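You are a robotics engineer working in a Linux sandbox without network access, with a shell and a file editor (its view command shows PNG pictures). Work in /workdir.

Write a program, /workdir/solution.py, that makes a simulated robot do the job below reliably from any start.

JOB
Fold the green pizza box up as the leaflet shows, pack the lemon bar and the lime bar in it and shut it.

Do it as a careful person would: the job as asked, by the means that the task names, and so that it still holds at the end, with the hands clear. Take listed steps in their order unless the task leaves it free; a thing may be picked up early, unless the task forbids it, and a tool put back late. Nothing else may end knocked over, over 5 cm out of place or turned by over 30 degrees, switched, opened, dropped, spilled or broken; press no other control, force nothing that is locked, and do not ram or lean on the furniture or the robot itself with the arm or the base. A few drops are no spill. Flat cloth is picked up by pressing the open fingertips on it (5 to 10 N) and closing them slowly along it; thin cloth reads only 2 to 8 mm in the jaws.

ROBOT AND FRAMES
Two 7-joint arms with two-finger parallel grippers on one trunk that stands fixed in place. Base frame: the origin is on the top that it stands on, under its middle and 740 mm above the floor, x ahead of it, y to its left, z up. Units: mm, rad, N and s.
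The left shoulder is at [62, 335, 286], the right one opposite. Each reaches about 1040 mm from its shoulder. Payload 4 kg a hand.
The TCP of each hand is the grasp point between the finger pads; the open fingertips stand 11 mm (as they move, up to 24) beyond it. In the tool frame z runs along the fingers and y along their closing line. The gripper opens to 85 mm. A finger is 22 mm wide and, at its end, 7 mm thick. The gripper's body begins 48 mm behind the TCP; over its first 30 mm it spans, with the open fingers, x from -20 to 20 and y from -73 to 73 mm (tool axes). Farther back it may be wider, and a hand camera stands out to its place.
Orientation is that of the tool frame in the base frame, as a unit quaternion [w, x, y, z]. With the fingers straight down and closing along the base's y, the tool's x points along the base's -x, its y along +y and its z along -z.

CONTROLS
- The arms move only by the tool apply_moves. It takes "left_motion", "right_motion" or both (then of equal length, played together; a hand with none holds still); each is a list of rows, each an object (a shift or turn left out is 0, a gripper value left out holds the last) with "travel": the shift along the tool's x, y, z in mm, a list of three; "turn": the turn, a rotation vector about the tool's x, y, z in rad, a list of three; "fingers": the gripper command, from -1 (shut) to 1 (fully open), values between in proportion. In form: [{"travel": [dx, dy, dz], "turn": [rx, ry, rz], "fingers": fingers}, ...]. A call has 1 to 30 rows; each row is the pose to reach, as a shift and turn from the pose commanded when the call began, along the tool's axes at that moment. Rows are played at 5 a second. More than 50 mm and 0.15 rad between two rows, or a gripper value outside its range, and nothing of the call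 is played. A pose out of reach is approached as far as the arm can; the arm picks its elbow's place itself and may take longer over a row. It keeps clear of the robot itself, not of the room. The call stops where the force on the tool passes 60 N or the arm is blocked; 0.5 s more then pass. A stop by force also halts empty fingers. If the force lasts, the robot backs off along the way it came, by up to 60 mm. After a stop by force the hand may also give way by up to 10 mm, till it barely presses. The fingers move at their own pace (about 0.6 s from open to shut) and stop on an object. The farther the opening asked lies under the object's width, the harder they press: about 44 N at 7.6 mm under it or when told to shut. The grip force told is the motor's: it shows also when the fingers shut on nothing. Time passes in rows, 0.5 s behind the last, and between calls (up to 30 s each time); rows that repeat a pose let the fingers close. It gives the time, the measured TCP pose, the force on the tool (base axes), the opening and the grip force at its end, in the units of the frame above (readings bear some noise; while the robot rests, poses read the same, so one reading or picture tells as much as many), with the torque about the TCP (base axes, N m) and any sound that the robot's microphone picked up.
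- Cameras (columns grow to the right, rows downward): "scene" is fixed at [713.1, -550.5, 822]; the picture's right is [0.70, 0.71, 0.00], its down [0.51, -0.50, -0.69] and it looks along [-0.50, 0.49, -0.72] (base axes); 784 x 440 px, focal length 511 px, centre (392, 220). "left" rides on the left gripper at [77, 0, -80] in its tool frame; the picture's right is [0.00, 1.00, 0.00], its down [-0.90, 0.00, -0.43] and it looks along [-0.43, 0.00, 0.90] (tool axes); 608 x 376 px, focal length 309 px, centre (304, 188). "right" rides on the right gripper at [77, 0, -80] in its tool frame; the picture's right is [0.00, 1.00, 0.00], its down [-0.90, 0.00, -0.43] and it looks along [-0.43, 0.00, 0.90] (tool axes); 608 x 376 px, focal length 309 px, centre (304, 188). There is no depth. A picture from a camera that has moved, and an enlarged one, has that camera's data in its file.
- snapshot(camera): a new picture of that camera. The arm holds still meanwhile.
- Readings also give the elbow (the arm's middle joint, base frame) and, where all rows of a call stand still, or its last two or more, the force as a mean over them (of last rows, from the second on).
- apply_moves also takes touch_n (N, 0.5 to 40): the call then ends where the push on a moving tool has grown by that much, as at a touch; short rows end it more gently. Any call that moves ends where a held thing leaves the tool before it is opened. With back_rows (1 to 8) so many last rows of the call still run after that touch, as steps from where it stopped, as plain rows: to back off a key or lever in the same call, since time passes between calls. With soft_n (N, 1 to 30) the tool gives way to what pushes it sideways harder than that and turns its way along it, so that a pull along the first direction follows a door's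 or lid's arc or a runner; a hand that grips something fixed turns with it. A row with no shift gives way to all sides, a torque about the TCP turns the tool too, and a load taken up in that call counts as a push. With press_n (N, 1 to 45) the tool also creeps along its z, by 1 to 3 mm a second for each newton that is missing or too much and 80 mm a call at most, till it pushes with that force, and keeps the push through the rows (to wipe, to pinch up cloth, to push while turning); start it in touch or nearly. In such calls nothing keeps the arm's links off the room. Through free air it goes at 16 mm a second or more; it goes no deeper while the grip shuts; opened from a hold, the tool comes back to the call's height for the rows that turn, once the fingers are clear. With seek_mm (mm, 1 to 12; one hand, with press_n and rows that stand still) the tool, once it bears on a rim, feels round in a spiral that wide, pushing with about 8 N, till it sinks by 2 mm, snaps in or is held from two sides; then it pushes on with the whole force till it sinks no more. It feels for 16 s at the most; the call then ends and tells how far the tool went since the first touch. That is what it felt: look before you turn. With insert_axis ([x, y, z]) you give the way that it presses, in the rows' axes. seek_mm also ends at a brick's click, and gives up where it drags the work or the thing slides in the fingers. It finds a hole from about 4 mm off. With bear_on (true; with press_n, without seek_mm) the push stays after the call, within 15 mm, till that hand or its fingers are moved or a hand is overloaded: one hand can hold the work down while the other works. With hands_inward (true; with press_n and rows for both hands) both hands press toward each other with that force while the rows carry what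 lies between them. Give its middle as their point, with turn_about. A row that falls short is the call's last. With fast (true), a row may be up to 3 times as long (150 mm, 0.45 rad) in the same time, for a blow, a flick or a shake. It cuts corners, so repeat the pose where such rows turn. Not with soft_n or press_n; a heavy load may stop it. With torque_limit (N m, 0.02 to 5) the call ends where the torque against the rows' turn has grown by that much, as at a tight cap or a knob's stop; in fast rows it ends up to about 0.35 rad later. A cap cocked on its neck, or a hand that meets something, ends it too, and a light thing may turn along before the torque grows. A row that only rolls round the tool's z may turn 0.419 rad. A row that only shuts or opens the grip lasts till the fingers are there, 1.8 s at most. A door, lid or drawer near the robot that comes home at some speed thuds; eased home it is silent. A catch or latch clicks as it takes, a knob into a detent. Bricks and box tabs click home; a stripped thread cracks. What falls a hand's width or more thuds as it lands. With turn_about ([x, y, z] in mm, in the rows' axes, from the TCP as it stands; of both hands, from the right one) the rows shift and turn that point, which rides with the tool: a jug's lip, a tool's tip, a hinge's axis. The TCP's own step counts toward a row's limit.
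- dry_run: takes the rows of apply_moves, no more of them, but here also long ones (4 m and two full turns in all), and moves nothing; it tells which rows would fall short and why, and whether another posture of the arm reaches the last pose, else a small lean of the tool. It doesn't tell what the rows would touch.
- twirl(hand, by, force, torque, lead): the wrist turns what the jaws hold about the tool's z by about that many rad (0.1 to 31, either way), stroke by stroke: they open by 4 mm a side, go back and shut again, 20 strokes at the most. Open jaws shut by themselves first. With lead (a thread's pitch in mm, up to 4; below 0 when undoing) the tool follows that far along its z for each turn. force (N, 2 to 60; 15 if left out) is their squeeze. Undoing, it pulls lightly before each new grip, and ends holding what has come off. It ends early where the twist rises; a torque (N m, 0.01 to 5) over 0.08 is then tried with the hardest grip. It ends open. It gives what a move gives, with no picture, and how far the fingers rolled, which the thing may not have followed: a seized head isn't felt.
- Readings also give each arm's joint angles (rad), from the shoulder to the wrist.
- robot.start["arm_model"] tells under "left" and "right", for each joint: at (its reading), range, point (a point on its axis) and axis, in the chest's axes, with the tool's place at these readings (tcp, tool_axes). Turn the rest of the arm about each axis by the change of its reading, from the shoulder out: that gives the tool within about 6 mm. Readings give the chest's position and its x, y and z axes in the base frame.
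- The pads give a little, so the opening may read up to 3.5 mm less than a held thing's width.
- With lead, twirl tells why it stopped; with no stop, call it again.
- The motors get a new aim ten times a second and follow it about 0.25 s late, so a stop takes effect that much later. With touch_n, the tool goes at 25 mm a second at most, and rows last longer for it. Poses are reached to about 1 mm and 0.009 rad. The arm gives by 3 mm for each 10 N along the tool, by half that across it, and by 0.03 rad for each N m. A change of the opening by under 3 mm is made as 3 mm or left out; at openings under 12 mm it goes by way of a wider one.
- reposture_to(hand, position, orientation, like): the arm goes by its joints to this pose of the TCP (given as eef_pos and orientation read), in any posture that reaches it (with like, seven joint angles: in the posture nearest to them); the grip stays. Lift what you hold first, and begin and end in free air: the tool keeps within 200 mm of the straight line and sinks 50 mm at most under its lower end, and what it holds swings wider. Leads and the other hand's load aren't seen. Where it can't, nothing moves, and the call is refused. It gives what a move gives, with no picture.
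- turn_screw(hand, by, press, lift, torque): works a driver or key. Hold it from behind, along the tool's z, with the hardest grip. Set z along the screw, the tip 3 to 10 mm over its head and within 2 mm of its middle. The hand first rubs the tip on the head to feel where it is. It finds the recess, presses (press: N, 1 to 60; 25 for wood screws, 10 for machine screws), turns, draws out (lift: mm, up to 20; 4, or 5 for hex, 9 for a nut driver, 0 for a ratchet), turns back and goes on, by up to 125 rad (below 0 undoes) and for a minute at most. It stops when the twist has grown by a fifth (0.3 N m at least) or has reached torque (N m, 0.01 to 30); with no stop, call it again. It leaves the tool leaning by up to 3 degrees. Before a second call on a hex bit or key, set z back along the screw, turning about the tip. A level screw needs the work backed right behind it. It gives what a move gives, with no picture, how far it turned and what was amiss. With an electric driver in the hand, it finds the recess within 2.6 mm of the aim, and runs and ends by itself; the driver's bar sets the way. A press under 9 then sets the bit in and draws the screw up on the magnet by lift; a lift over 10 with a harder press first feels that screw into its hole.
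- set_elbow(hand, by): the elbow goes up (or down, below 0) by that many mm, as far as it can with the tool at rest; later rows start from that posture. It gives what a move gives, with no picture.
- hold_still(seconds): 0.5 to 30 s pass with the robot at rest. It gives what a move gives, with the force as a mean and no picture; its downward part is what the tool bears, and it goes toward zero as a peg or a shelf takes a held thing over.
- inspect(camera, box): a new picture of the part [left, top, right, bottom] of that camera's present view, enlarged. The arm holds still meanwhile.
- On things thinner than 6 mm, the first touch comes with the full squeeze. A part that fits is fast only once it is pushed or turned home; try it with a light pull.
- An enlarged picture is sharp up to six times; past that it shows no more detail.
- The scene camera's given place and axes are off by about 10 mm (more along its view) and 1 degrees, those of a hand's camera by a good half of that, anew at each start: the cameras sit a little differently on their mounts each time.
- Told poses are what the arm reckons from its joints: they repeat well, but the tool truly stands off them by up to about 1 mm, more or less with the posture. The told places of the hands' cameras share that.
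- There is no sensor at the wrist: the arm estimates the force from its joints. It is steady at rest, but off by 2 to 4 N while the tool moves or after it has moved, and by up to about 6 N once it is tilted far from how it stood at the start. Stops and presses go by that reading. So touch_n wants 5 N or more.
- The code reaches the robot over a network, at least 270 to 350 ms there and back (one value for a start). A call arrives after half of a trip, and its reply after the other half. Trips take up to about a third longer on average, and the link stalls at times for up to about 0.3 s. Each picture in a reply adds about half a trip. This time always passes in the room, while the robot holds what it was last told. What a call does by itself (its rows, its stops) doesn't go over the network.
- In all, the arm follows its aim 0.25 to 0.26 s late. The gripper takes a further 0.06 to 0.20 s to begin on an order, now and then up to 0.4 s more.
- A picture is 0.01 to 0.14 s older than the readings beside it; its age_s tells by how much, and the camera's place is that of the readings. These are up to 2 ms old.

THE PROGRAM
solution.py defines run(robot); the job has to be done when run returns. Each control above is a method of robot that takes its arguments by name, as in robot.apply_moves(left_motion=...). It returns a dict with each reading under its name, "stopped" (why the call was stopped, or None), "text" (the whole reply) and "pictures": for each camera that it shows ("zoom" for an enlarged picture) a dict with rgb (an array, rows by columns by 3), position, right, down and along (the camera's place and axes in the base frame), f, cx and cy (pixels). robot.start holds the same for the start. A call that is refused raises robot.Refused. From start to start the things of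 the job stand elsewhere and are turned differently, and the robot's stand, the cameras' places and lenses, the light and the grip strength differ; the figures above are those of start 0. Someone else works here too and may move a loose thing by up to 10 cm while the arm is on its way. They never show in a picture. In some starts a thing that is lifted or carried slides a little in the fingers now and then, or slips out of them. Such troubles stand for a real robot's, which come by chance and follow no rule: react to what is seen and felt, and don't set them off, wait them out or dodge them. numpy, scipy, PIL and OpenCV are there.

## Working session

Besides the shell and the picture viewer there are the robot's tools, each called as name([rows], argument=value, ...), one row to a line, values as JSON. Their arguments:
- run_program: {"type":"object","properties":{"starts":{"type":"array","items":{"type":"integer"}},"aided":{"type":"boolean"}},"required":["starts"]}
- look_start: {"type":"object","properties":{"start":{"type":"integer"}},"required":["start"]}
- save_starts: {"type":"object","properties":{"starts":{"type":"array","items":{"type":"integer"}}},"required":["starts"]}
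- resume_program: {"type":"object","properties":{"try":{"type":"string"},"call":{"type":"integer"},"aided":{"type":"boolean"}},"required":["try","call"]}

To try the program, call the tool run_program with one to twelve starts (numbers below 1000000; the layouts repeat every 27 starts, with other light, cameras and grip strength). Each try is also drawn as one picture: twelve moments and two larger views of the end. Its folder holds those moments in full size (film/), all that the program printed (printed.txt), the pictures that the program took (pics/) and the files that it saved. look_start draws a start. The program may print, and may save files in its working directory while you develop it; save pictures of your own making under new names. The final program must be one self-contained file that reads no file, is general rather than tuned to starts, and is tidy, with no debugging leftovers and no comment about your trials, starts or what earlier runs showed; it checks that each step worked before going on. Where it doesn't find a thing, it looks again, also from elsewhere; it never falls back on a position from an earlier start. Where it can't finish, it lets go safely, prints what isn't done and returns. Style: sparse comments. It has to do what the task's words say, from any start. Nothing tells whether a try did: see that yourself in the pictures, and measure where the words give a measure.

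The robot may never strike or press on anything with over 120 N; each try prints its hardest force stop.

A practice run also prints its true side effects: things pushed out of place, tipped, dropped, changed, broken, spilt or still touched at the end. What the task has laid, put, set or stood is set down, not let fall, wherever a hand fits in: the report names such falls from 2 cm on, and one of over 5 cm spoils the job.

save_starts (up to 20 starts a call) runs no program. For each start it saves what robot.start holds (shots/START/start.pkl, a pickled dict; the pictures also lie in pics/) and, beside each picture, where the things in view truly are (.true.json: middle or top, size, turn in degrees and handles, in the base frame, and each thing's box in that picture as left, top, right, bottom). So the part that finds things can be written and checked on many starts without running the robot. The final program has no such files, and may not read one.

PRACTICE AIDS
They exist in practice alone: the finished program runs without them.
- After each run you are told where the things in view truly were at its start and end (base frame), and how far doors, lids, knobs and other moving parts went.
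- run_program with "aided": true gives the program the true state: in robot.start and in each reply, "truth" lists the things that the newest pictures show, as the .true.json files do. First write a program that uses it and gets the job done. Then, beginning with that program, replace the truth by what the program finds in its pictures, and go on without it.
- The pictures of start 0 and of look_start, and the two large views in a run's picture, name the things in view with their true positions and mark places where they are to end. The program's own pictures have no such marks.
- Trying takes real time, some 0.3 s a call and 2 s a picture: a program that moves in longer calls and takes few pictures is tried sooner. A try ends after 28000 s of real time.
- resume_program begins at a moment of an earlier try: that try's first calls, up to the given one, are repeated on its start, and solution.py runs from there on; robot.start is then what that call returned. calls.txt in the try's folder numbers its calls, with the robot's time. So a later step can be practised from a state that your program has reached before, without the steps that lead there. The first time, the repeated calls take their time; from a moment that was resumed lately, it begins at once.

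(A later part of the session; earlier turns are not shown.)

```bash
cd /workdir && cat src/b_vision.py | head -c 29000
```

```text
# ---------------------------------------------------------------- seeing

AREA = (-320, -800, 720, 960)


def robot_balls(reading, poses):
    balls = [(-5, 0, 25, 56), (-5, 0, 70, 45)] + [(x, 0, 83, 36) for x in range(-110, 51, 20)]
    balls += [(-5 - 0.29 * k, 0, 95 + 0.957 * k, 34) for k in range(0, 600, 25)]
    for h in HANDS:
        balls += [(60, 330 * SIDE[h], z, 54) for z in range(10, 290, 25)]
        hand = hand_balls(poses[h].w)
        balls += np.c_[hand[:, :3] @ poses[h].R.T + poses[h].p, hand[:, 3] + 3].tolist()
        chain = [shoulder(h), np.array(reading[h + "_elbow"], float), poses[h].p - WRIST * poses[h].R[:, 2]]
        balls += [(*c, 66) for a, b in zip(chain, chain[1:]) for c in along_edge(a, b, 30)]
    return np.array(balls, float)


class View:
    """A picture. mount holds the camera's own error: a shift and a turn in its axes."""

    def __init__(self, picture, mount, balls):
        self.told = np.array(picture["position"], float), np.array([picture[k] for k in ("right", "down", "along")], float)
        self.f, self.centre, self.mount = picture["f"], np.array([picture["cx"], picture["cy"]]) - 0.5, mount
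        self.rgb = cv2.GaussianBlur(np.asarray(picture["rgb"], np.float32), (0, 0), 0.7)
        r, g, b = np.moveaxis(self.rgb + 4, -1, 0)
        self.green = (g - r) / (g + r)
        self.card = (self.green > 0.13) & (g > 0.97 * b) & (b > 0.75 * r) & (g > 16)
        self.bar = {"lemon": (g > 0.76 * r) & (g < 0.97 * r) & (b < 0.5 * g) & (g > 45),
                    "lime": (g > 1.03 * r) & (g < 1.4 * r) & (r > 1.04 * b) & (g > 1.16 * b) & (g > 45)}
        self.open = np.ones(g.shape, np.uint8)
        eye, axes = self.frame()
        ring = np.linspace(0, 360, 16, endpoint=False)
        for centre, radius in zip((balls[:, :3] - eye) @ axes.T, balls[:, 3]):
            far = norm(centre)
            if far > radius + 8 and centre[2] > 0:
                u = np.cross(centre, [0.6, 0.8, 0.01])
                u, v = u / norm(u), np.cross(centre / far, u / norm(u))
                rim = centre + np.multiply.outer(cos(ring), u) * radius * 1.05 + np.multiply.outer(sin(ring), v) * radius * 1.05
                uv = self.centre + self.f * rim[:, :2] / np.maximum(rim[:, 2:], 0.1 * far)
                cv2.fillConvexPoly(self.open, np.round(uv).astype(np.int32), 0)

    def frame(self, mount=None):
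        mount = self.mount if mount is None else mount
        eye, axes = self.told
        return eye + mount[:3] @ axes, turn(mount[3:]) @ axes

    def project(self, P, mount=None):
        eye, axes = self.frame(mount)
        d = (P - eye) @ axes.T
        return self.centre + self.f * d[..., :2] / np.maximum(d[..., 2:], 1e-3)

    def ground(self, uv, z=0.0):
        eye, axes = self.frame()
        rays = np.c_[(uv - self.centre) / self.f, np.ones(len(uv))] @ axes
        return eye + rays * ((z - eye[2]) / np.minimum(rays[:, 2:], -1e-3))

    def read(self, image, uv, smooth=False):
        """Values of an image at pixel places; 0 outside."""
        if smooth:
            return ndimage.map_coordinates(image, [uv[..., 1], uv[..., 0]], order=1)
        u, v = np.moveaxis(np.round(np.clip(uv, -2, 4000)).astype(int), -1, 0)
        within = (u >= 0) & (v >= 0) & (u < image.shape[1]) & (v < image.shape[0])
        return image[v * within, u * within] * within.reshape(within.shape + (1,) * (image.ndim - 2))


def covered(eye, P, moves, skip=None):
    """Whether the line from the eye to each point (box frame) meets a panel; past the point too with skip None."""
    hit = np.zeros(len(P), bool)
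    for name, (R, t) in moves.items():
        a, b = (eye - t) @ R, (P - t) @ R
        k = (CARD / 2 - a[2]) / (b[:, 2] - a[2] + 1e-9)
        near = (k > 0) if skip is None else (k > 0) & ((1 - k) * norm(b - a) > skip)
        hit |= near & inside(PANELS[name][1], a + (b - a) * k[:, None])
    return hit


class Rims:
    """Points along the panels' edges, with the directions along the edge and out of the panel."""

    def __init__(self):
        rows = []
        for i, (name, (_, outline)) in enumerate(PANELS.items()):
            joined = [o[[0, -1]] for parent, o in PANELS.values() if parent == name] + ([outline[[0, -1]]] if name != "floor" else [])
            for a, b in zip(outline, np.roll(outline, -1, 0)):
                along = (b - a) / norm(b - a)
                out = np.cross(along, UP)
                out = out if not inside(outline, (a + b) / 2 + 0.3 * out) else -out
                for p in along_edge(a, b, 7, 0.5) if norm(b - a) > 9 else []:
                    hinge = any(norm(p - c) + norm(p - d) < norm(c - d) + 0.05 for c, d in joined)
                    rows.append((i, hinge, *p, *along, *out))
        rows = np.array(rows)
        self.panel, self.hinge = rows[:, 0].astype(int), rows[:, 1] > 0
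        self.p, self.along, self.out = rows[:, 2:5], rows[:, 5:8], rows[:, 8:]

    def posed(self, moves):
        R, t = (np.array([moves[name][k] for name in PANELS])[self.panel] for k in (0, 1))
        p, along, out = (np.einsum("nij,nj->ni", R, v) for v in (self.p, self.along, self.out))
        return p + t, along, out, R[:, :, 2]


RIMS = Rims()


def edge_marks(view, spot, angles, reach):
    """Where the green ends in the picture, near the model's edges: indices, offsets, pixels, normals, and the edges tried."""
    moves = folded(angles)
    p, along, out, face = RIMS.posed(moves)
    eye = unplace(view.frame()[0], spot)
    ray = (p - eye) / norm(p - eye)[:, None]
    across = np.cross(along, ray)
    across *= (np.sign((across * out).sum(1)) / np.maximum(norm(across), 1e-6))[:, None]
    facing = (face * ray).sum(1)
    shift = CARD / 2 * np.where(RIMS.hinge[:, None], across, -np.sign(facing)[:, None] * face)
    q = p + shift
    pixel = norm(q - eye) / view.f
    cut_shows = ~RIMS.hinge & (-(out * ray).sum(1) * CARD > 1.3 * pixel)
    usable = (abs(facing) > 0.2) & (abs((along * ray).sum(1)) < 0.9) & ~covered(eye, q - 2 * across, moves, 9)
    usable &= cut_shows | ~(covered(eye, q + 3 * across, moves) | covered(eye, q + (3 + 2 * pixel)[:, None] * across, moves))
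    uv = view.project(place(q, spot))
    t = view.project(place(q + along, spot)) - uv
    t /= np.maximum(norm(t), 1e-6)[:, None]
    normal = t[:, ::-1] * [1, -1]
    normal *= np.sign(((view.project(place(q + across, spot)) - uv) * normal).sum(1))[:, None]
    steps = np.arange(-reach - 2, reach + 2.1, 0.5)
    line = uv[:, None] + steps[:, None] * normal[:, None]
    tried = np.flatnonzero(usable & view.read(view.open, line[:, ::4]).all(1))
    line, t = line[tried], t[tried, None]
    level = np.mean([view.read(view.rgb[..., 1] - view.rgb[..., 0], line + k * t, True) for k in (-1.5, 0, 1.5)], 0)
    green = np.mean([view.read(view.green, line + k * t, True) for k in (-1.5, 0, 1.5)], 0)
    fall = level[:, 3:-5] - level[:, 5:-3]
    ends = (green[:, :-8] > 0.12) & (green[:, 5:-3:].clip(max=green[:, 7:-1]) < 0.6 * green[:, :-8])
    score = fall * ends * (1 - 0.4 * abs(steps[4:-4]) / reach)
    k, rows = score[:, 1:-1].argmax(1) + 1, np.arange(len(tried))
    a, b, c = fall[rows, k - 1], fall[rows, k], fall[rows, k + 1]
    found = (score[rows, k] > 2) & (b >= np.maximum(a, c))
    offset = steps[4:-4][k] + 0.25 * (a - c) / np.minimum(a - 2 * b + c, -1e-6)
    marks = uv[tried] + offset[:, None] * normal[tried]
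    return tried[found], shift[tried][found], marks[found], normal[tried][found], tried


class Fit(NamedTuple):
    spot: np.ndarray
    angles: dict
    share: float
    doubt: float
    seen: dict


def fit_box(views, spot, angles, loose=(), mounts=(), reaches=(10, 5, 3, 2)):
    """Draws the model's edges onto those in the pictures, by moving it, turning the loose hinges and mending the mounts."""
    loose, start = list(loose), np.r_[spot, [angles.get(name, 0) for name in loose], np.ravel(mounts)]
    spread = np.r_[60, 60, 20, [25] * len(loose), [6, 6, 6, 0.6, 0.6, 0.6] * len(mounts)]
    n, x = 3 + len(loose), start.copy()

    def misses(x):
        p = RIMS.posed(folded({**angles, **dict(zip(loose, x[3:n]))}))[0]
        mended = {id(m): x[n + 6 * i:n + 6 * i + 6] for i, m in enumerate(mounts)}
        return np.concatenate([((v.project(place(p[i] + shift, x[:3]), mended.get(id(v.mount))) - uv) * normal).sum(1)
                               for v, (i, shift, uv, normal, _) in zip(views, marks)])

    for reach in reaches:
        marks = [edge_marks(v, x[:3], {**angles, **dict(zip(loose, x[3:n]))}, reach) for v in views]
        for _ in range(4):
            miss = misses(x)
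            J = np.stack([(misses(x + d) - miss) / 0.01 for d in np.eye(len(x)) * 0.01], 1)
            weight = 1 / (1 + (miss / (0.25 * reach)) ** 2) ** 2 / 4
            H = J.T @ (J * weight[:, None]) + np.diag(spread ** -2.0)
            x = x - np.linalg.solve(H, J.T @ (weight * miss) + (x - start) / spread ** 2)
        for i, m in enumerate(mounts):
            m[:] = x[n + 6 * i:n + 6 * i + 6]
    good = np.concatenate([m[0] for m in marks])[abs(misses(x)) < 1.2]
    tried = np.concatenate([m[4] for m in marks])
    sigma = np.sqrt(np.diag(np.linalg.inv(H)))
    free_edge = ~RIMS.hinge
    seen = {name: (int(((RIMS.panel == i) & free_edge)[good].sum()), int(((RIMS.panel == i) & free_edge)[tried].sum())) for i, name in enumerate(PANELS)}
    return Fit(x[:3], {**angles, **dict(zip(loose, x[3:n]))}, len(good) / max(len(tried), 1), norm(sigma[:3] * [1, 1, 2]), seen)


def search_box(views, spot, angles, span, swing):
    """The place near spot where the model covers the most green."""
    points = box_points(angles, 28)
    evidence = [cv2.blur(np.float32(v.open * (2.0 * v.card - 1)), (5, 5)) for v in views]
    for shifts, turns in (np.arange(-span, span + 1, 14), np.arange(-swing, swing + 1, 6)), (np.arange(-12, 13, 3), np.arange(-4.5, 5, 1.5)):
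        spots = spot + np.array(list(itertools.product(shifts, shifts, turns)), float)
        P = place_all(points, spots).astype(np.float32)
        score = sum(v.read(e, v.project(P)).mean(1) for v, e in zip(views, evidence))
        spot = spots[score.argmax()]
    return spot, score.max()


def ground_cells(z, cell):
    return np.mgrid[AREA[0]:AREA[2]:cell, AREA[1]:AREA[3]:cell, z:z + 1].transpose(1, 2, 0, 3)[:, :, :, 0].astype(float)


def evidence(views, mask, points):
    """From -1 to 1: how many of the views that see each point find it in their mask."""
    seen, hits = (sum(v.read(v.open * k(v), v.project(points)).astype(float) for v in views) for k in (lambda v: 1, mask))
    return (2 * hits - seen) / np.maximum(seen, 1)


def best_match(signs, cells, shape, size, turns):
    """Score and spot where a shape covers the most signs and leaves the fewest around it."""
    cell = norm(cells[0, 1] - cells[0, 0])
    n = int(size / cell)
    grid = np.moveaxis(np.mgrid[-n:n + 1, -n:n + 1, 0:1][..., 0] * cell, 0, -1)
    matches = []
    for a in turns:
        within = shape(grid @ yaw(a))
        kernel = 2.0 * within - ndimage.binary_dilation(within, iterations=3)
        score = cv2.filter2D(signs, -1, kernel, borderType=cv2.BORDER_CONSTANT) / abs(kernel).sum()
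        k = np.unravel_index(score.argmax(), score.shape)
        matches.append((score[k], np.r_[cells[k][:2], a]))
    return max(matches, key=lambda match: match[0])


def find_blank(views):
    cells = ground_cells(CARD, 8)
    shape = lambda P: np.any([inside(outline, P) for _, outline in PANELS.values()], 0)
    score, spot = best_match(evidence(views, lambda v: v.card, cells), cells, shape, 360, range(-180, 180, 4))
    return fit_box(views, spot, {}, reaches=(12, 8, 8)).spot if score > 0.5 else None


def bar_points(step=12.0):
    nx, ny = (int(np.ceil(size / step)) + 1 for size in BAR[:2])
    return np.mgrid[-0.5:0.5:nx * 1j, -0.5:0.5:ny * 1j, 1:2].reshape(3, -1).T * BAR


def find_bar(views, name, near=None, span=170, floor=0.0):
    """Spot of a bar that lies flat, its long side along x, or None."""
    shape = lambda P: (abs(P[..., :2]) < BAR[:2] / 2).all(-1)
    cells = ground_cells(BAR[2] + floor, 4)
    if near is not None:
        cells = cells[abs(cells[:, 0, 0] - near[0]) < span][:, abs(cells[0, :, 1] - near[1]) < span]
    votes = [v.read(v.open * (v.bar[name] - 0.3), v.project(cells)) for v in views]
    score, spot = best_match(np.sign(np.sum(votes, 0)), cells, shape, 76, range(-90, 90, 6))
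    if score < 0.6:
        return None
    patch = np.mgrid[-70:70.1:2, -40:40.1:2, floor + 7:floor + 19:11].reshape(3, -1).T
    ramp = np.clip((BAR[:2] / 2 - abs(patch[:, :2])).min(-1) / 3, -1, 1)
    images = [cv2.blur(np.float32(v.open * (2.0 * v.bar[name] - 1)), (3, 3)) for v in views]
    miss = lambda s: -sum(v.read(image, v.project(place(patch, s)), True) @ ramp for v, image in zip(views, images))
    return optimize.minimize(miss, spot, method="Nelder-Mead", options={"initial_simplex": spot + 3 * np.eye(4, 3), "xatol": 0.2, "fatol": 1}).x


class Room:
    """The table top and the free space over it, from what the pictures show to be bare."""
    CELL, TOP = 8, 320

    def __init__(self, views, box, bars):
        cells = ground_cells(0, self.CELL)
        blank = np.any([inside(outline, unplace(cells, box)) for _, outline in PANELS.values()], 0)
        ring = ndimage.binary_dilation(blank, iterations=7) & ~ndimage.binary_dilation(blank, iterations=2)
        levels = np.arange(0, self.TOP, self.CELL)
        voxels = (cells[:, :, None] + np.multiply.outer(levels, UP)).astype(np.float32)
        free, wood = np.zeros(voxels.shape[:3], bool), []
        for v in views:
            same = [(w, w.project(cells[ring])) for w in views if w.mount is v.mount]
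            usual = np.median(np.vstack([w.read(w.rgb, uv)[w.read(w.open, uv) > 0] for w, uv in same]), 0) + 4
            red = cv2.blur(v.green, (5, 5)) * (usual[1] + usual[0]) / (usual[1] - usual[0])
            things = np.zeros_like(v.open)
            for P in [place(o, box) for _, o in PANELS.values()] + [place(np.r_[bar_points(), bar_points() * [1, 1, 0]], s) for s in bars]:
                cv2.fillConvexPoly(things, cv2.convexHull(np.round(v.project(P).clip(-4000, 4000)).astype(np.int32)), 1)
            things = cv2.dilate(things, np.ones((13, 13), np.uint8)) > 0
            bare = (red > 0.33) & (red < 1.9) | things & ndimage.binary_dilation(v.card | v.bar["lemon"] | v.bar["lime"], iterations=9)
            bare = ndimage.binary_opening(bare & (v.open > 0), iterations=3)
            free |= v.read(bare, v.project(voxels))
            likeness = np.where(things, 1, red - 0.5 * np.log((v.rgb[..., 1] + 4) / usual[1]))
            wood.append(np.where(v.read(bare, v.project(cells)), v.read(likeness, v.project(cells)), np.nan))
        self.table = self.table_edges(np.ma.masked_invalid(wood).mean(0), cells, np.array([box, *bars])[:, :2])
        free[:, :, 0] |= blank | (trunk_gap(cells + 80 * UP) < 45)
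        height = np.where(free.any(2), levels[free.argmax(2)], self.TOP)
        self.build(np.where(self.support(cells) > 0, ndimage.grey_opening(height, 3), ndimage.grey_opening(height, 9)))

    def build(self, height):
        cells, levels = ground_cells(0, self.CELL), np.arange(0, 800, self.CELL)
        self.height = height
        self.field = (ndimage.distance_transform_edt(levels >= height[..., None]).astype(np.float32) - 0.5) * self.CELL
        self.flat = self.field[:, :, :1].copy()
        for k, z in enumerate(levels):
            self.field[:, :, k] = np.minimum(self.field[:, :, k], trunk_gap(cells + z * UP))

    @staticmethod
    def table_edges(wood, cells, known):
        """Lowest and highest x and y of the table: where the wood first ends beyond the things that lie on it."""
        edges = np.zeros((2, 2))
        for axis, (lo, hi) in enumerate([(-420, 420), (-60, 240)]):
            places, across = np.moveaxis(cells, axis, 0)[:, 0, axis], np.moveaxis(cells, axis, 0)[0, :, 1 - axis]
            profile = np.ma.median(np.moveaxis(wood, axis, 0)[:, (across > lo) & (across < hi)], 1).filled(0)
            for end, sign in enumerate((-1, 1)):
                out, level = sign * places[::sign], profile[::sign]
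                drop = np.convolve(level, [-0.5, -0.5, 0, 0.5, 0.5], "same")
                peaks = (drop > 0.2) & (drop == ndimage.maximum_filter1d(drop, 5)) & (out > (sign * known[:, axis]).max() + 20)
                edges[end, axis] = sign * (out[peaks][0] if peaks.any() else out[-1])
        return edges

    def gap(self, P, flat=False):
        """Distance from points to the nearest standing thing; flat card passes under the robot's own feet."""
        field = self.flat if flat else self.field
        index = np.rint((P - [AREA[0], AREA[1], 0]) / self.CELL).astype(np.int32)
        return field.ravel()[np.ravel_multi_index(np.moveaxis(index, -1, 0), field.shape, mode="clip")]

    def support(self, P):
        """How far points lie inside the table's edges."""
        return np.minimum(P[..., :2] - self.table[0], self.table[1] - P[..., :2]).min(-1)
```

```bash
cd /workdir && cat src/c_arms.py | head -c 12000; cat src/d_jobs.py | head -c 17000
```

```text
# ---------------------------------------------------------------- moving the arms

class Arms:
    def __init__(self, robot):
        self.robot, self.last = robot, robot.start
        self.aim = {h: self.pose(h) for h in HANDS}
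        self.heard = ""

    def pose(self, hand):
        w, x, y, z = self.last[hand + "_orientation"]
        return Pose(np.array(self.last[hand + "_eef_pos"], float), Rotation.from_quat([x, y, z, w]).as_matrix(), min(85, self.width(hand)))

    def width(self, hand):
        return self.last[hand + "_gripper_width"]

    def force(self, hand):
        return np.array(self.last[hand + "_contact_force"], float)

    def settle(self, hands):
        for h in hands:
            self.aim[h] = self.pose(h).opened(self.aim[h].w)

    def take(self, reply):
        self.last = reply
        self.heard += " ".join(line for line in reply["text"].split("\n") if line.startswith("heard"))

    def play(self, rows, carrying=False, **options):
        """Plays rows of poses; gives why it stopped early, or None."""
        n = max(map(len, rows.values()))
        rows = {h: r + r[-1:] * (n - len(r)) for h, r in rows.items()}
        for _ in range(n // 30 + 12):
            motion = {}
            for h, r in rows.items():
                p, R, _ = self.aim[h]
                motion[h + "_motion"] = [{"travel": ((q.p - p) @ R).tolist(), "turn": np.radians(turn_of(R.T @ q.R)).tolist(),
                                          "fingers": float(np.clip(q.w / 42.5 - 1, -1, 1))} for q in r[:30]]
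            self.take(self.robot.apply_moves(**motion, **options))
            why = self.last["stopped"]
            row = re.search(r"row (\d+)", why or "")
            done = int(row.group(1)) if row else min(30, len(rows[h]))
            for h, r in rows.items():
                self.aim[h] = r[done - 1]
            if "out of reach" in self.last["text"]:
                self.settle(rows)
                raise Trouble("a pose was out of reach")
            if why:
                self.settle(HANDS)
                if "held thing" not in why or carrying:
                    return why
                lead = {h: between([self.aim[h], r[done - 1]], 30) for h, r in rows.items()}
                n = max(map(len, lead.values()))
                rows = {h: lead[h] + lead[h][-1:] * (n - len(lead[h])) + r[done:] for h, r in rows.items()}
                continue
            rows = {h: r[30:] for h, r in rows.items()}
            if not rows[h]:
                return None
        return "stopped too often"

    def must(self, ways, step=30, carrying=False):
        """Straight lines through each hand's poses, at step mm a row."""
        why = self.play({h: between([self.aim[h], *way], step) for h, way in ways.items()}, carrying)
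        if why:
            raise Trouble(why)

    def grip(self, hand, w):
        self.play({hand: [self.aim[hand].opened(w)] * 3})

    def bear_on(self, hand, force):
        down = (-UP @ self.aim[hand].R).tolist()
        self.play({hand: [self.aim[hand]] * 5}, press_n=force, bear_on=True, insert_axis=down)
        self.settle([hand])

    def wait(self, seconds):
        self.take(self.robot.hold_still(seconds=seconds))

    def reposture(self, hand, pose):
        x, y, z, w = Rotation.from_matrix(pose.R).as_quat().tolist()
        self.take(self.robot.reposture_to(hand=hand, position=pose.p.tolist(), orientation=[w, x, y, z],
                                          like=joints_for(hand, pose).tolist()))
        self.aim[hand] = pose.opened(self.aim[hand].w)
        if self.last["stopped"]:
            self.settle(HANDS)
            raise Trouble(self.last["stopped"])

    def mend_elbow(self, hand):
        if norm(arm_shape(hand, *self.aim[hand][:2])[0] - self.last[hand + "_elbow"]) > 130:
            self.take(self.robot.set_elbow(hand=hand, by=300))
            self.settle([hand])


# ---------------------------------------------------------------- the steps of the job, in the box frame

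HOVER = 144.0
SIDES, WINGS = ([(kind, sx) for sx in (-1, 1)] for kind in ("side", "wing"))
EARS = [("ear", sx, sy) for sx in (-1, 1) for sy in (-1, 1)]
SIDES_UP = {**dict.fromkeys(SIDES, 92), **dict.fromkeys(EARS, -35)}
EARS_IN = {**dict.fromkeys(SIDES, 89), **dict.fromkeys(EARS, 90)}
TRAY = {**EARS_IN, "front": 90, "rim": 81, "inner": 98}
LID_READY = {**TRAY, **dict.fromkeys(WINGS, 61), "flap": 100}
OPEN_BOX = {**LID_READY, "back": 40}
SHUT_BOX = {**LID_READY, **dict.fromkeys(WINGS, 88), "back": 90, "lid": 90}


class Way(NamedTuple):
    """A manner in which one hand can play its part: key poses from hovering on, and what the step makes its rows from."""
    poses: list
    at: object
    cost: float
    line: float = 0.0
    footing: tuple = ()


def over(pose):
    return pose.raised(max(HOVER - pose.p[2], 50))


def toward(heading, length):
    return length * np.array([cos(heading), sin(heading)])


def stances(leans):
    """Tool orientations that lean about one of their own axes only, so that the pads bear on a face or an edge."""
    for heading in range(0, 360, 45):
        yield tool(heading), 0.0
        for lean, way in itertools.product(leans, range(0, 360, 90)):
            yield tool(heading, toward(heading + way, lean)), (lean / 20) ** 2


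def holders(places, angles, leans=(10, 18)):
    """Ways to press the card onto the table at one of the places (x, y, cost, line)."""
    walls = cKDTree(box_points(angles, 6))
    for (x, y, cost, line), (R, strain) in itertools.product(places, stances(leans)):
        q = tip_at(x, y, CARD, R)
        centres, radii = balls_of([q])
        if (walls.query(centres[0, 4:])[0] - radii[4:]).min() > 3:
            yield Way([over(q), q], q, cost + 0.6 * strain, line, (x, y, 0))


class Step:
    """parts: the ways for each hand; shapes: the box as it passes; watch: hinge -> range to look for it in afterwards."""
    watch = {}

    def follows(self, angles):
        return {}


class Fold(Step):
    """Lifts a panel by its edge and bends it well past upright, since the crease springs back."""

    def __init__(self, panel, hinge, length, before, bend, least, lines, holds):
        self.name, self.panel, self.hinge, self.length, self.bend, self.least = "folding up a " + (panel if panel == "flap" else panel[0]), panel, hinge, length, bend, least
        self.ears = [ear for ear in EARS if panel == ("side", ear[1])]
        self.shapes = [{**before, panel: a, **dict.fromkeys(self.ears, b)} for a, b in ((20, 0), (55, 0), (90, -40))]
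        self.watch = {panel: (0, 112), **dict.fromkeys(self.ears, (-60, 5))}
        places = [(*place([u, v, 0], hinge)[:2], abs(v) / 120, v) for u, v in holds]
        self.parts = [list(self.workers(lines)), list(holders(places, {**before, **dict.fromkeys(SIDES, 92)}))]

    def workers(self, lines):
        for v, heading, lean in itertools.product(lines, (0, 180), (0, -10, 10, -19, 19)):
            def at(u, z, v=v, heading=heading, lean=lean):
                R = tool(heading, (np.clip((z - 10 - u) / 3, 0, 10) * (z > 10), lean))
                return Pose([u, v, z + 6.5 * abs(sin(lean))] - R @ [-11 * cos(heading), 0, tip_reach(0)], R).placed(self.hinge)
            poses = [over(at(self.length + 5, 0)), at(self.length + 5, 0), at(-24, 3), at(*self.arc(80)), at(*self.arc(self.bend))]
            yield Way(poses, at, abs(v) / 150 + (lean / 18) ** 2, v)

    def arc(self, a):
        r = self.length - 9
        return r * cos(a) + 1.5 * sin(a), max(4, 1.5 + r * sin(a) - 1.5 * cos(a))

    def perform(self, angles, attempt, hand, holder):
        at, length, now = hand.at, self.length, angles.get(self.panel, 0)
        holder.hold(38)
        if now < 45:
            table = hand.feel_table(lambda z: at(-24, z)) - 0.4 * attempt
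            hand.go(15, at(-24, 8), at(length + 5, 8))
            depth = hand.push(lambda d: at(length - d, table), 12)
            r = length - depth
            hand.go(12, *[at(r * cos(a), r * sin(a) + table) for a in (10, 20, 30)], at(length + 5, 22), at(length + 5, table))
            stroke, bend = [at(r, table), at(r - 1, 6), at(r - 4, 12), at(r - 9, 19)], self.bend
        else:
            hand.go(30, at(length + 5, 27))
            stroke, bend = [], self.bend + (6 if now > 0.8 * self.least else 0)
        hand.go(8, *stroke, *[at(*self.arc(a)) for a in np.linspace(42, bend, 11)])
        hand.arms.wait(5)
        hand.go(20, *[at(*self.arc(a)) for a in np.arange(bend - 25, 60, -25)], at(length - 5, 0.8 * length))

    def done(self, angles):
        return angles.get(self.panel, 0) >= self.least


class Ear(Step):
    """Sweeps an ear inward with the closed fingers, then sets its side upright again."""

    def __init__(self, panel):
        self.name, self.panel, (_, self.sx, self.sy) = "turning an ear in", panel, panel
        self.shapes, self.watch = [SIDES_UP, EARS_IN], {panel: (-60, 125)}
        places = [(-42 * self.sx, 0, 0, 0), (0, -45 * self.sy, 0, 0), (0, 200 if self.sy < 0 else -125, 0.2, 0)]
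        self.parts = [list(self.workers()), list(holders(places, EARS_IN, (12,)))]

    def workers(self):
        for R, strain in stances((12,)):
            pads = np.array([[x, y, z] for x in (-11, 11) for y in (-6.5, 6.5) for z in (0, -30)]) @ R.T

            def touch(point, normal, z, R=R, pads=pads):
                point, normal = (np.array([self.sx, self.sy]) * v for v in (point, normal))
                return tip_at(*point + normal * (CARD / 2 - (pads[:, :2] @ normal).min()), z, R)

            def at(a, touch=touch):
                return touch([81, 78] + toward(a + 90, 38), toward(a, 1), 18)
            yield Way([over(at(-62)), at(-62), at(45), at(156)], (at, touch), strain)

    def perform(self, angles, attempt, hand, holder):
        (at, touch), now = hand.at, angles.get(self.panel, 0)
        holder.hold(20)
        first, bend = min(now - 27, 45), 155 + (7 if now > 70 else 0)
        hand.go(30, over(at(first)), at(first))
        hand.go(12, *[at(a) for a in np.linspace(first, bend, 14)])
        hand.arms.wait(3)
        hand.go(18, *[at(a) for a in (135, 115, 95, 75, 55)])
        push = lambda u, z: touch([SIDE_X + u, 45], [1, 0], z)
        hand.go(25, at(55).raised(45), push(18, 63), push(18, 33))
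        hand.go(10, push(-1, 33), push(-1, 33), push(-1, 33), push(18, 33))

    def done(self, angles):
        return angles.get(self.panel, 0) >= 84


class LiftFront(Step):
    """Takes the whole front flap off the table by friction on its side edge."""
    name, shapes, watch = "lifting the front wall", [{**EARS_IN, "front": a} for a in (12, 50)], {"front": (0, 60)}

    def __init__(self):
        ways = []
        for sx, heading, lean in itertools.product((-1, 1), (0, 180), (0, -8, 8, -14, 14)):
            def at(d, a, z=0.0, sx=sx, R=tool(heading, (0, lean)), edge=-11 * cos(heading)):
                return tip_at(71.6 + d, -END_Y - 92 * cos(a), z + 92 * sin(a), R, edge).mirrored(sx)
            ways.append(Way([over(at(8, 0)), at(8, 0), at(-18, 0), at(-6, 50)], at, (lean / 16) ** 2, 0, (50 * sx, -170, 0)))
        self.parts = [ways, list(holders([(0, -10, 0, 0), (0, 30, 0.3, 0)], EARS_IN))]

    def perform(self, angles, attempt, hand, holder):
        at = hand.at
        holder.hold(38)
        table = hand.feel_table(lambda z: at(-18, 0, z)) - 0.4 * attempt
        depth = 5 + 1.5 * attempt
        hand.go(12, at(-18, 0, 7), at(5, 0, 7), at(5, 0, table))
        hand.go(6, at(1 - depth, 0, table))
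        hand.go(11, *[at(-depth, a) for a in (10, 20, 35, 50)])
        hand.arms.wait(1.5)
        hand.go(20, at(8, 50))

    def done(self, angles):
        return angles.get("front", 0) >= 13


class Crease(Step):
    """Stands the front wall up and wipes its rim and the inner wall over, which breaks both creases."""
    name, watch = "creasing the front wall", {"front": (0, 95), "rim": (0, 90), "inner": (0, 100)}
    shapes = [{**EARS_IN, "front": a} for a in (20, 55)]

    def __init__(self):
        ways = []
        for x, heading, lean in itertools.product((-20, 20), (270, 90), (0, -8, 8)):
            def at(u, z, x=x, R=tool(heading, (lean, 0)), edge=11 * sin(heading)):
                return tip_at(x, -END_Y - u, z, R, edge)
            ways.append(Way([over(at(115, 0)), at(115, 15), at(0, 80), at(-60, 45)], at, (lean / 10) ** 2))
        self.parts = [ways, list(holders([(x, y, 0, 0) for x in (-30, 30) for y in (58, 170)], EARS_IN))]

    def follows(self, angles):
        return {"front": 51, "rim": 46, "inner": 52}

    def perform(self, angles, attempt, hand, holder):
        at = hand.at
        holder.hold(35)
        hand.go(30, at(115, 15))
        hand.go(10, *[at(108 * cos(a), 80 * sin(a)) for a in (18, 35, 45, 55, 65, 75, 85)], at(1.5, 80))
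        hand.go(6, *[at(-1.5 * cos(a) - 28 * sin(a), 52.5 + 28 * cos(a) - 1.5 * sin(a)) for a in range(15, 91, 15)], at(-49, 51))
        sweep = ((15, 22), (30, 22), (45, 26), (60, 26), (70, 30), (80, 30))
        hand.go(6, *[at(-29.3 - r * cos(a) + 1.5 * sin(a), 52.5 - r * sin(a) - 1.5 * cos(a)) for a, r in sweep])
        hand.go(4, at(-26, 21), at(-22, 21))
        hand.arms.wait(2)
        hand.go(10, at(-42, 21), at(-60, 45))

    def done(self, angles):
        return angles.get("front", 0) > 35 and angles.get("rim", 0) + angles.get("inner", 0) > 70


class Roll(Step):
    """One hand straddles the front wall and pinches the inner wall against it; the other presses the tabs home."""
    name, watch = "locking the front wall", {"front": (30, 95), "rim": (30, 95), "inner": (30, 120)}
    shapes = [{**EARS_IN, "front": 51, "rim": 46, "inner": 52}, TRAY]

    def __init__(self):
        pinchers, pressers = [], []
        for sx in (-1, 1):
            for heading, lean in itertools.product((0, 180), (0, 8, -8)):
                def at(u, z, tilt, w, sx=sx, heading=heading, lean=lean):
                    R = turn([tilt, 0, 0]) @ tool(heading, (lean, 0))
                    outer_tip = [35, -END_Y - u, z + 11 * abs(sin(lean))]
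                    return Pose(outer_tip - R @ [0, cos(heading) * w / 2, tip_reach(w)], R, w).mirrored(sx)
                poses = [over(at(70, 43, 30, 50)), at(70, 43, 30, 50), at(6, 40, 30, 45), at(3, 39, 10, 32), at(0, 20, 0, 15), at(0, 20, 0, 7)]
                pinchers.append(Way(poses, at, (lean / 11) ** 2, 100 * sx))
            for hold, heading in itertools.product(holders([(-30 * sx, 58, 0, 0), (0, 170, 0.2, 0)], EARS_IN, (12,)), (90, 180, 270)):
                press = lambda z, sx=sx, R=tool(heading, (-16, 0)): tip_at(-56, -78, z, R).mirrored(sx)
                if abs(wrap(stance(hold.at.R)[0] - stance(press(0).R)[0])) < 95:
                    pressers.append(Way([hold.poses[0], hold.at, hold.at, hold.at, press(75), press(50)], (hold.at, press), hold.cost, 100 * sx, hold.footing))
        self.parts = [pinchers, pressers]

    def follows(self, angles):
        return {name: TRAY[name] for name in self.watch}

    def perform(self, angles, attempt, hand, helper):
        at, (hold, press) = hand.at, helper.at
        if self.done(angles, 12):
            hand.go(30, over(at(12, 20, 0, 32)), at(12, 20, 0, 32))
        else:
            helper.hold(35, hold)
            hand.go(30, at(70, 43, 30, 50))
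            hand.go(10, at(30, 41, 30, 48), at(6, 40, 30, 45))
            hand.go(5, at(4, 40, 25, 39), at(3, 40, 20, 35), at(3, 39, 10, 32), at(3, 33, 0, 26), at(3, 26, 0, 20), at(3, 22, 0, 15))
        hand.go(4, *[at(0, 20, 0, 7)] * 4)
        helper.travel(press(75))
        hand.arms.heard = ""
        helper.go(8, press(52))
        for z in (46, 42, 39, 36):
            helper.go(3, press(z))
            if hand.arms.heard.count("click") > 1 or helper.force()[2] > 42:
                break
        self.clicks += hand.arms.heard.count("click")
        hand.go(10, *[at(3, 20, 0, 14)] * 3, *[at(12, 20, 0, 32)] * 3)

    clicks = 0

    def done(self, angles, slack=0):
        upright = angles.get("front", 0) > 80 and angles.get("rim", 0) + angles.get("inner", 0) > 160
        return upright and (slack or self.clicks > 0)


def pinches(wall):
    """Ways to hold a standing wall between the pads."""
    hinge = (0, 3.5 - END_Y, -90) if wall == "front" else (SIDE_X * wall[1], 0, 90 - 90 * wall[1])
    for v, heading, lean in itertools.product((-42, 0, 42), (90, 270), (0, -10, 10, -20, 20)):
        q = Pose(np.array([0, v, 43.0]), tool(heading, (0, lean)), 30).placed(hinge)
        yield Way([over(q), q], q, abs(v) / 200 + (lean / 22) ** 2)


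class RaiseBack(Step):
    """One hand tips the tray so that the other gets behind the lid's end and swings lid and back wall up."""
    name, watch = "raising the back wall", {"back": (0, 70)}
    shapes = [{**LID_READY, "back": a} for a in (8, 30, 60, 90)]

    def __init__(self):
        ways = []
        for x, heading, lean in itertools.product((-20, 20), (90, 270), (0, -8, 8, -16, 16)):
            def at(u, z, x=x, R=tool(heading, (lean, 12)), edge=-11 * sin(heading)):
                return Pose(np.array([x, END_Y + u, z]) - R @ [edge, 0, tip_reach(0) - 14], R)
            ways.append(Way([over(at(225, 43)), at(225, 43), at(*self.arc(50)), at(*self.arc(95))], at, (lean / 20) ** 2))
        self.parts = [ways, list(pinches("front"))]

    @staticmethod
    def arc(a):
        return 202 * cos(a) + 1.5 * sin(a), 1.5 + 202 * sin(a)

    def perform(self, angles, attempt, hand, holder):
        at, grip, foot = hand.at, holder.at.opened(2), np.array([0, -83, 0])
        tipped = lambda a: Pose(foot + turn([a, 0, 0]) @ (grip.p - foot), turn([a, 0, 0]) @ grip.R, 2)
        holder.pinch()
        hand.go(30, at(225, 43))
        holder.go(5, *map(tipped, (3, 6, 9)))
        hand.go(6, at(198.5 - 1.5 * attempt, 43))
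        holder.go(5, *map(tipped, (6, 3, 0)))
        hand.go(20, *[at(*self.arc(a)) for a in (18, 25, 35, 45, 55, 65, 75, 85, 95)])
        hand.arms.wait(5)
        hand.go(20, *[at(*self.arc(a)) for a in range(80, 29, -10)], at(215, 100))
        holder.go(10, *[holder.at] * 3)

    def done(self, angles):
        return angles.get("back", 0) > 25


def bar_grips():
    """Ways to hold a bar by its long sides, in its own frame."""
    for heading, lean in itertools.product((0, 180), (0, -10, 10, -20, 20)):
        q = tip_at(0, 0, 7, tool(heading, (lean, 0)), w=46).opened(66)
        yield Way([over(q), q], q, (lean / 22) ** 2)


BAR_GRIPS, BAR_HOLD = list(bar_grips()), 41


class Pack(Step):
    """Sets a bar down in the tray."""
    name, shapes = "packing the bars", [OPEN_BOX]

    def __init__(self, y):
        self.slot = np.array([0, y, 0.0])
        self.parts = [[way._replace(poses=[q.opened(54).raised(CARD).placed(self.slot) for q in way.poses]) for way in BAR_GRIPS]]

    def spot(self, box):
        return np.r_[place(self.slot, box)[:2], box[2]]

    def holds(self, box, bar):
        corners = unplace(place(bar_points(200), bar), box) - self.slot
        return (abs(corners[:, :2]) < [SIDE_X, BAR[1] / 2 + 16]).all()


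def lid_point(back, lid, along, inward):
    """y and z of a point given along the lid from its hinge and inward from its plane."""
    return np.array([END_Y, CARD / 2]) + toward(back, WALL) + toward(back + lid, along) + toward(back + lid + 90, inward)


class LowerLid(Step):
    """Both hands squeeze the wings inward and carry the lid by them till they stick between the sides."""
    name, watch = "bringing the lid down", {"back": (30, 100), "lid": (0, 92)}
    shapes = [{**LID_READY, "back": a, "lid": b} for a, b in ((40, 0), (70, 0), (90, 40))]
    COURSE = ((50, 0, 0), (60, 0, 0), (70, 0, 0), (80, 5, 0), (88, 10, 0), (90, 20, 0), (90, 28, 5), (90, 36, 10), (90, 44, 12),
              (90, 52, 12), (90, 60, 12), (90, 68, 12), (90, 76, 12))

    def __init__(self):
        self.parts = [list(self.squeezers(sx)) for sx in (-1, 1)]

    def squeezers(self, sx):
        for heading, out, lean in itertools.product((0, 180), (12, 4), (0, -10, 10)):
            def at(x, back, lid, ahead=0, R=tool(heading, (out, lean)), edge=-11 * cos(heading)):
                y, z = lid_point(back, lid, 122, 24)
                return Pose(np.array([x, y - ahead, z]) - R @ [edge, 0, tip_reach(0)], R).mirrored(sx)
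            poses = [at(110, 40, 0).raised(55), at(110, 40, 0), at(66, 40, 0), at(66, 90, 20), at(66, 90, 76, 12), at(95, 90, 76, 12)]
            yield Way(poses, at, (lean / 12) ** 2 + (12 - out) / 12)

    def follows(self, angles):
        return {"back": 88, "lid": 58, **dict.fromkeys(WINGS, 88)}

    def perform(self, angles, attempt, *hands):
        def both(step, *course):
            hands[0].together(hands[1], step, *([hand.at(*point) for point in course] for hand in hands))

        back, lid = angles["back"], angles.get("lid", 0)
        both(30, (110, back, lid))
        both(8, (66, back, lid))
        both(11, *[(66, *point) for point i
```

```bash
cd /workdir && tail -n 75 src/d_jobs.py | head -c 8000; cat src/e_plan.py | head -c 12000
```

```text
class LowerLid(Step):
    """Both hands squeeze the wings inward and carry the lid by them till they stick between the sides."""
    name, watch = "bringing the lid down", {"back": (30, 100), "lid": (0, 92)}
    shapes = [{**LID_READY, "back": a, "lid": b} for a, b in ((40, 0), (70, 0), (90, 40))]
    COURSE = ((50, 0, 0), (60, 0, 0), (70, 0, 0), (80, 5, 0), (88, 10, 0), (90, 20, 0), (90, 28, 5), (90, 36, 10), (90, 44, 12),
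              (90, 52, 12), (90, 60, 12), (90, 68, 12), (90, 76, 12))

    def __init__(self):
        self.parts = [list(self.squeezers(sx)) for sx in (-1, 1)]

    def squeezers(self, sx):
        for heading, out, lean in itertools.product((0, 180), (12, 4), (0, -10, 10)):
            def at(x, back, lid, ahead=0, R=tool(heading, (out, lean)), edge=-11 * cos(heading)):
                y, z = lid_point(back, lid, 122, 24)
                return Pose(np.array([x, y - ahead, z]) - R @ [edge, 0, tip_reach(0)], R).mirrored(sx)
            poses = [at(110, 40, 0).raised(55), at(110, 40, 0), at(66, 40, 0), at(66, 90, 20), at(66, 90, 76, 12), at(95, 90, 76, 12)]
            yield Way(poses, at, (lean / 12) ** 2 + (12 - out) / 12)

    def follows(self, angles):
        return {"back": 88, "lid": 58, **dict.fromkeys(WINGS, 88)}

    def perform(self, angles, attempt, *hands):
        def both(step, *course):
            hands[0].together(hands[1], step, *([hand.at(*point) for point in course] for hand in hands))

        back, lid = angles["back"], angles.get("lid", 0)
        both(30, (110, back, lid))
        both(8, (66, back, lid))
        both(11, *[(66, *point) for point in self.COURSE if point[0] + point[1] > back + lid + 4])
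        hands[0].arms.wait(5)
        both(8, (95, *self.COURSE[-1]))

    def done(self, angles):
        return angles.get("back", 0) + angles.get("lid", 0) > 135


class PressLid(Step):
    """Presses the lid home with one finger."""
    name, watch, shapes = "shutting the lid", {"lid": (20, 95)}, [SHUT_BOX]

    def __init__(self):
        ways = []
        for R, strain in stances((12,)):
            def at(a, R=R):
                y, z = lid_point(90, a, 122, -CARD / 2)
                return tip_at(0, y, z + 8 * cos(a), R)
            ways.append(Way([at(40).raised(20), at(60), at(92)], at, strain))
        self.parts = [ways]

    def follows(self, angles):
        return {name: SHUT_BOX[name] for name in ("back", "lid", *WINGS)}

    def perform(self, angles, attempt, hand):
        hand.touch(18, 8, *map(hand.at, (50, 62, 70, 76, 82, 87, 90, 92)))
        hand.arms.wait(5)
        hand.go(6, hand.pose().raised(12))

    def done(self, angles):
        return angles.get("back", 0) + angles.get("lid", 0) > 174


SIDE_HOLDS = [(-121, -50), (-121, 0), (-121, 50), (-85, -62), (-85, 62)]


def stages():
    """The leaflet's order; the steps of one stage may come in any order."""
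    return [
        [Fold(("side", sx), (SIDE_X * sx, 0, 90 - 90 * sx), WALL, {}, 165, 86, (-50, 0, 50), SIDE_HOLDS) for sx in (-1, 1)],
        [Ear(ear) for ear in EARS],
        [LiftFront()], [Crease()], [Roll()],
        [Fold(("wing", sx), (LID_X * sx, 215, 90 - 90 * sx), FLAP, TRAY, 110, 52, (-22, 35), [(-112, v) for v in (-45, 0, 45)]) for sx in (-1, 1)],
        [Fold("flap", (0, FLAP_Y, 90), FLAP, {**LID_READY, "flap": 0}, 175, 96, (-35, 0, 35), [(-110, v) for v in (-35, 0, 35)])],
        [RaiseBack()], [Pack(44)], [Pack(-19)], [LowerLid()], [PressLid()],
    ]


# ---------------------------------------------------------------- planning: where the box has to lie, and which hand does what

def strain(margin, easy):
    return np.where(margin < 0, np.inf, 1.5 * np.clip(1 - margin / easy, 0, 1) ** 2)


def body(hand, p, R, w):
    """Balls of the hand and its arm, their radii, the slack of the joints and the roll of the last."""
    shape = hand_balls(w)
    elbow, wrist, roll, slack = arm_shape(hand, p, R)
    arm, radii = arm_balls(hand, elbow, wrist)
    return np.concatenate([p[..., None, :] + shape[:, :3] @ R.swapaxes(-1, -2), arm], -2), np.r_[shape[:, 3], radii], slack, roll


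def box_gap(room, shapes, spots):
    """Room round the box at each spot; below zero also where it would hang too far over the table's edge."""
    points = np.unique(np.round(np.vstack([box_points(shape, 30, filled=False) for shape in shapes])), axis=0)
    gap = room.support(spots) - 60
    for flat in (True, False):
        chosen, at = points[(points[:, 2] < 4) == flat], np.flatnonzero(gap > -20)
        if len(chosen):
            gap[at] = np.minimum(gap[at], room.gap(place_all(chosen, spots[at]), flat).min(1, initial=99) - 5)
    return gap


def way_cost(room, hand, way, spots):
    """Cost at each spot, and the balls of the arm and the hand's barrel there."""
    p, R = place_all(np.array([q.p for q in way.poses]), spots), yaw(spots[:, 2])[:, None] @ np.array([q.R for q in way.poses])
    elbow, wrist, roll, slack = arm_shape(hand, p, R)
    cost = way.cost + strain(np.where(np.ptp(roll, axis=1) < 180, slack.min(1), -1), 35)
    if way.footing:
        cost += strain(room.support(place_all(np.array(way.footing, float), spots)) - 12, 12)
    at = np.flatnonzero(cost < np.inf)
    balls, radii, _, _ = body(hand, p[at], R[at], max(q.w for q in way.poses))
    cost[at] += strain((room.gap(balls) - radii).min((1, 2)) - 4, 25)
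    barrel = np.stack([p - 215 * R[..., 2], p - 120 * R[..., 2]], -2)
    return cost, np.concatenate([arm_balls(hand, elbow, wrist)[0], barrel], -2).astype(np.float32)


def in_step(a, b):
    k = np.arange(max(len(a.poses), len(b.poses)))
    return np.minimum(k, len(a.poses) - 1), np.minimum(k, len(b.poses) - 1)


def pairings(step):
    """(cost, index, index) of the ways in which the two hands keep clear of each other."""
    if not hasattr(step, "pairs"):
        balls = [[balls_of(way.poses) for way in part] for part in step.parts]
        step.pairs = []
        for (i, a), (j, b) in itertools.product(*map(enumerate, step.parts)):
            if abs(a.line - b.line) < 120:
                k, m = in_step(a, b)
                gap = ball_gap(balls[0][i][0][k], balls[0][i][1], balls[1][j][0][m], balls[1][j][1]).min()
                if gap > 2:
                    step.pairs.append((float(strain(gap, 16)) + ((a.line - b.line) / 80) ** 2, i, j))
        step.pairs.sort(key=lambda pair: pair[0] + step.parts[0][pair[1]].cost + step.parts[1][pair[2]].cost)
    return step.pairs


def cast(room, step, spots):
    """The least cost of a step with the box at each spot, and the hands and ways that give it."""
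    total, roles = strain(box_gap(room, step.shapes, spots), 15), [None] * len(spots)
    at = np.flatnonzero(total < np.inf)
    best, chosen, options = np.full(len(at), np.inf), np.zeros(len(at), int), []
    cost_of = functools.cache(lambda hand, part, i: way_cost(room, hand, step.parts[part][i], spots[at]))
    pairs = pairings(step) if len(step.parts) > 1 else [(0, i, None) for i in range(len(step.parts[0]))]
    for (cost, i, j), hand in itertools.product(pairs if len(at) else [], HANDS):
        own, arm = cost_of(hand, 0, i)
        option = {hand: step.parts[0][i]}
        if j is not None and (own + cost < best).any():
            option[OTHER[hand]] = step.parts[1][j]
            other, other_arm = cost_of(OTHER[hand], 1, j)
            own = own + other + cost
            near, (k, m), radii = np.flatnonzero(own < best), in_step(*option.values()), np.r_[[55] * 8, 45, 45]
            own[near] += strain(ball_gap(arm[near][:, k], radii, other_arm[near][:, m], radii).min(1), 30)
        if len(option) == len(step.parts):
            chosen[own < best], best = len(options), np.minimum(own, best)
            options.append(option)
    total[at] += best
    for s, k in zip(at[best < np.inf], chosen[best < np.inf]):
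        roles[s] = options[k]
    return total, roles


def bar_gap(points, spot):
    local = unplace(points, spot)
    return norm(np.maximum(abs(local) - BAR * [0.5, 0.5, 1], 0))


def shift_cost(a, b):
    d = a[..., None, :] - b
    return 3 + norm(d[..., :2]) / 120 + abs(wrap(d[..., 2])) / 30


class Plan:
    """The cost of every step at every station of a grid, and of all that is left from there on."""

    def __init__(self, room, spot, order):
        grid = np.mgrid[60:361:15, -330:331:22, -60:61:12].reshape(3, -1).T + np.array([0, 0, round(spot[2] / 180) * 180.0])
        grid = grid[box_gap(room, [SIDES_UP], grid) > 0]
        casts = {step: cast(room, step, grid) for stage in order for step in stage}
        useful = np.min([cost for cost, _ in casts.values()], 0) < np.inf
        self.room, self.order, self.stations = room, order, grid[useful]
        self.own = {step: cost[useful] for step, (cost, _) in casts.items()}
        self.roles = {step: list(itertools.compress(roles, useful)) for step, (_, roles) in casts.items()}

    def reckon(self, bars):
        """Bars that lie in a step's way add to its cost, for they have to be put aside."""
        self.known, self.cost = {}, {}
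        for step, own in self.own.items():
            at = np.flatnonzero(own < np.inf)
            self.cost[step] = own.copy()
            self.cost[step][at] += self.hindrance(step, self.stations[at], bars)

    @staticmethod
    def hindrance(step, spots, bars):
        points = place_all(box_points(step.shapes[0], 40, filled=False), spots)
        return sum(0.6 * (bar_gap(points, bar).min(1) < 25) for bar in bars)

    def pending(self, left):
        return next(([step for step in stage if step in left] for stage in self.order if left.intersection(stage)), [])

    def ahead(self, left):
        """Cost of the steps that are left, for each station where the next of them may be done."""
        if not left:
            return np.zeros(len(self.stations))
        if left not in self.known:
            self.known[left] = np.min([self.cost[step] + self.onward(left - {step}, self.stations) for step in self.pending(left)], 0)
        return self.known[left]

    def onward(self, left, spots):
        """The same with the box at any spot, from where it may be shifted first."""
        if not left:
            return np.zeros(len(spots))
        ahead = self.ahead(left)
        good = np.argsort(ahead)[:250]
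        nearest = cKDTree(self.stations / [15, 22, 12]).query(spots / [15, 22, 12], distance_upper_bound=0.9)[1]
        return np.minimum(np.r_[ahead, np.inf][nearest], (shift_cost(spots, self.stations[good]) + ahead[good]).min(1, initial=np.inf))

    def choices(self, left, spot, bars, movable):
        """(cost, step, station or None for here, roles) for what to do next, the best first."""
        found = []
        for step in self.pending(left):
            cost, roles = cast(self.room, step, spot[None])
            cost = cost + self.hindrance(step, spot[None], bars) + np.minimum(self.onward(left - {step}, spot[None]), 1e3)
            found.append((cost[0], step, None, roles[0]))
            if movable:
                cost = self.cost[step] + shift_cost(spot, self.stations) + np.minimum(self.onward(left - {step}, self.stations), 1e3)
                found += [(cost[k], step, self.stations[k], self.roles[step][k]) for k in np.argsort(cost)[:60]]
        return sorted((choice for choice in found if choice[0] < np.inf), key=lambda choice: choice[0])
```

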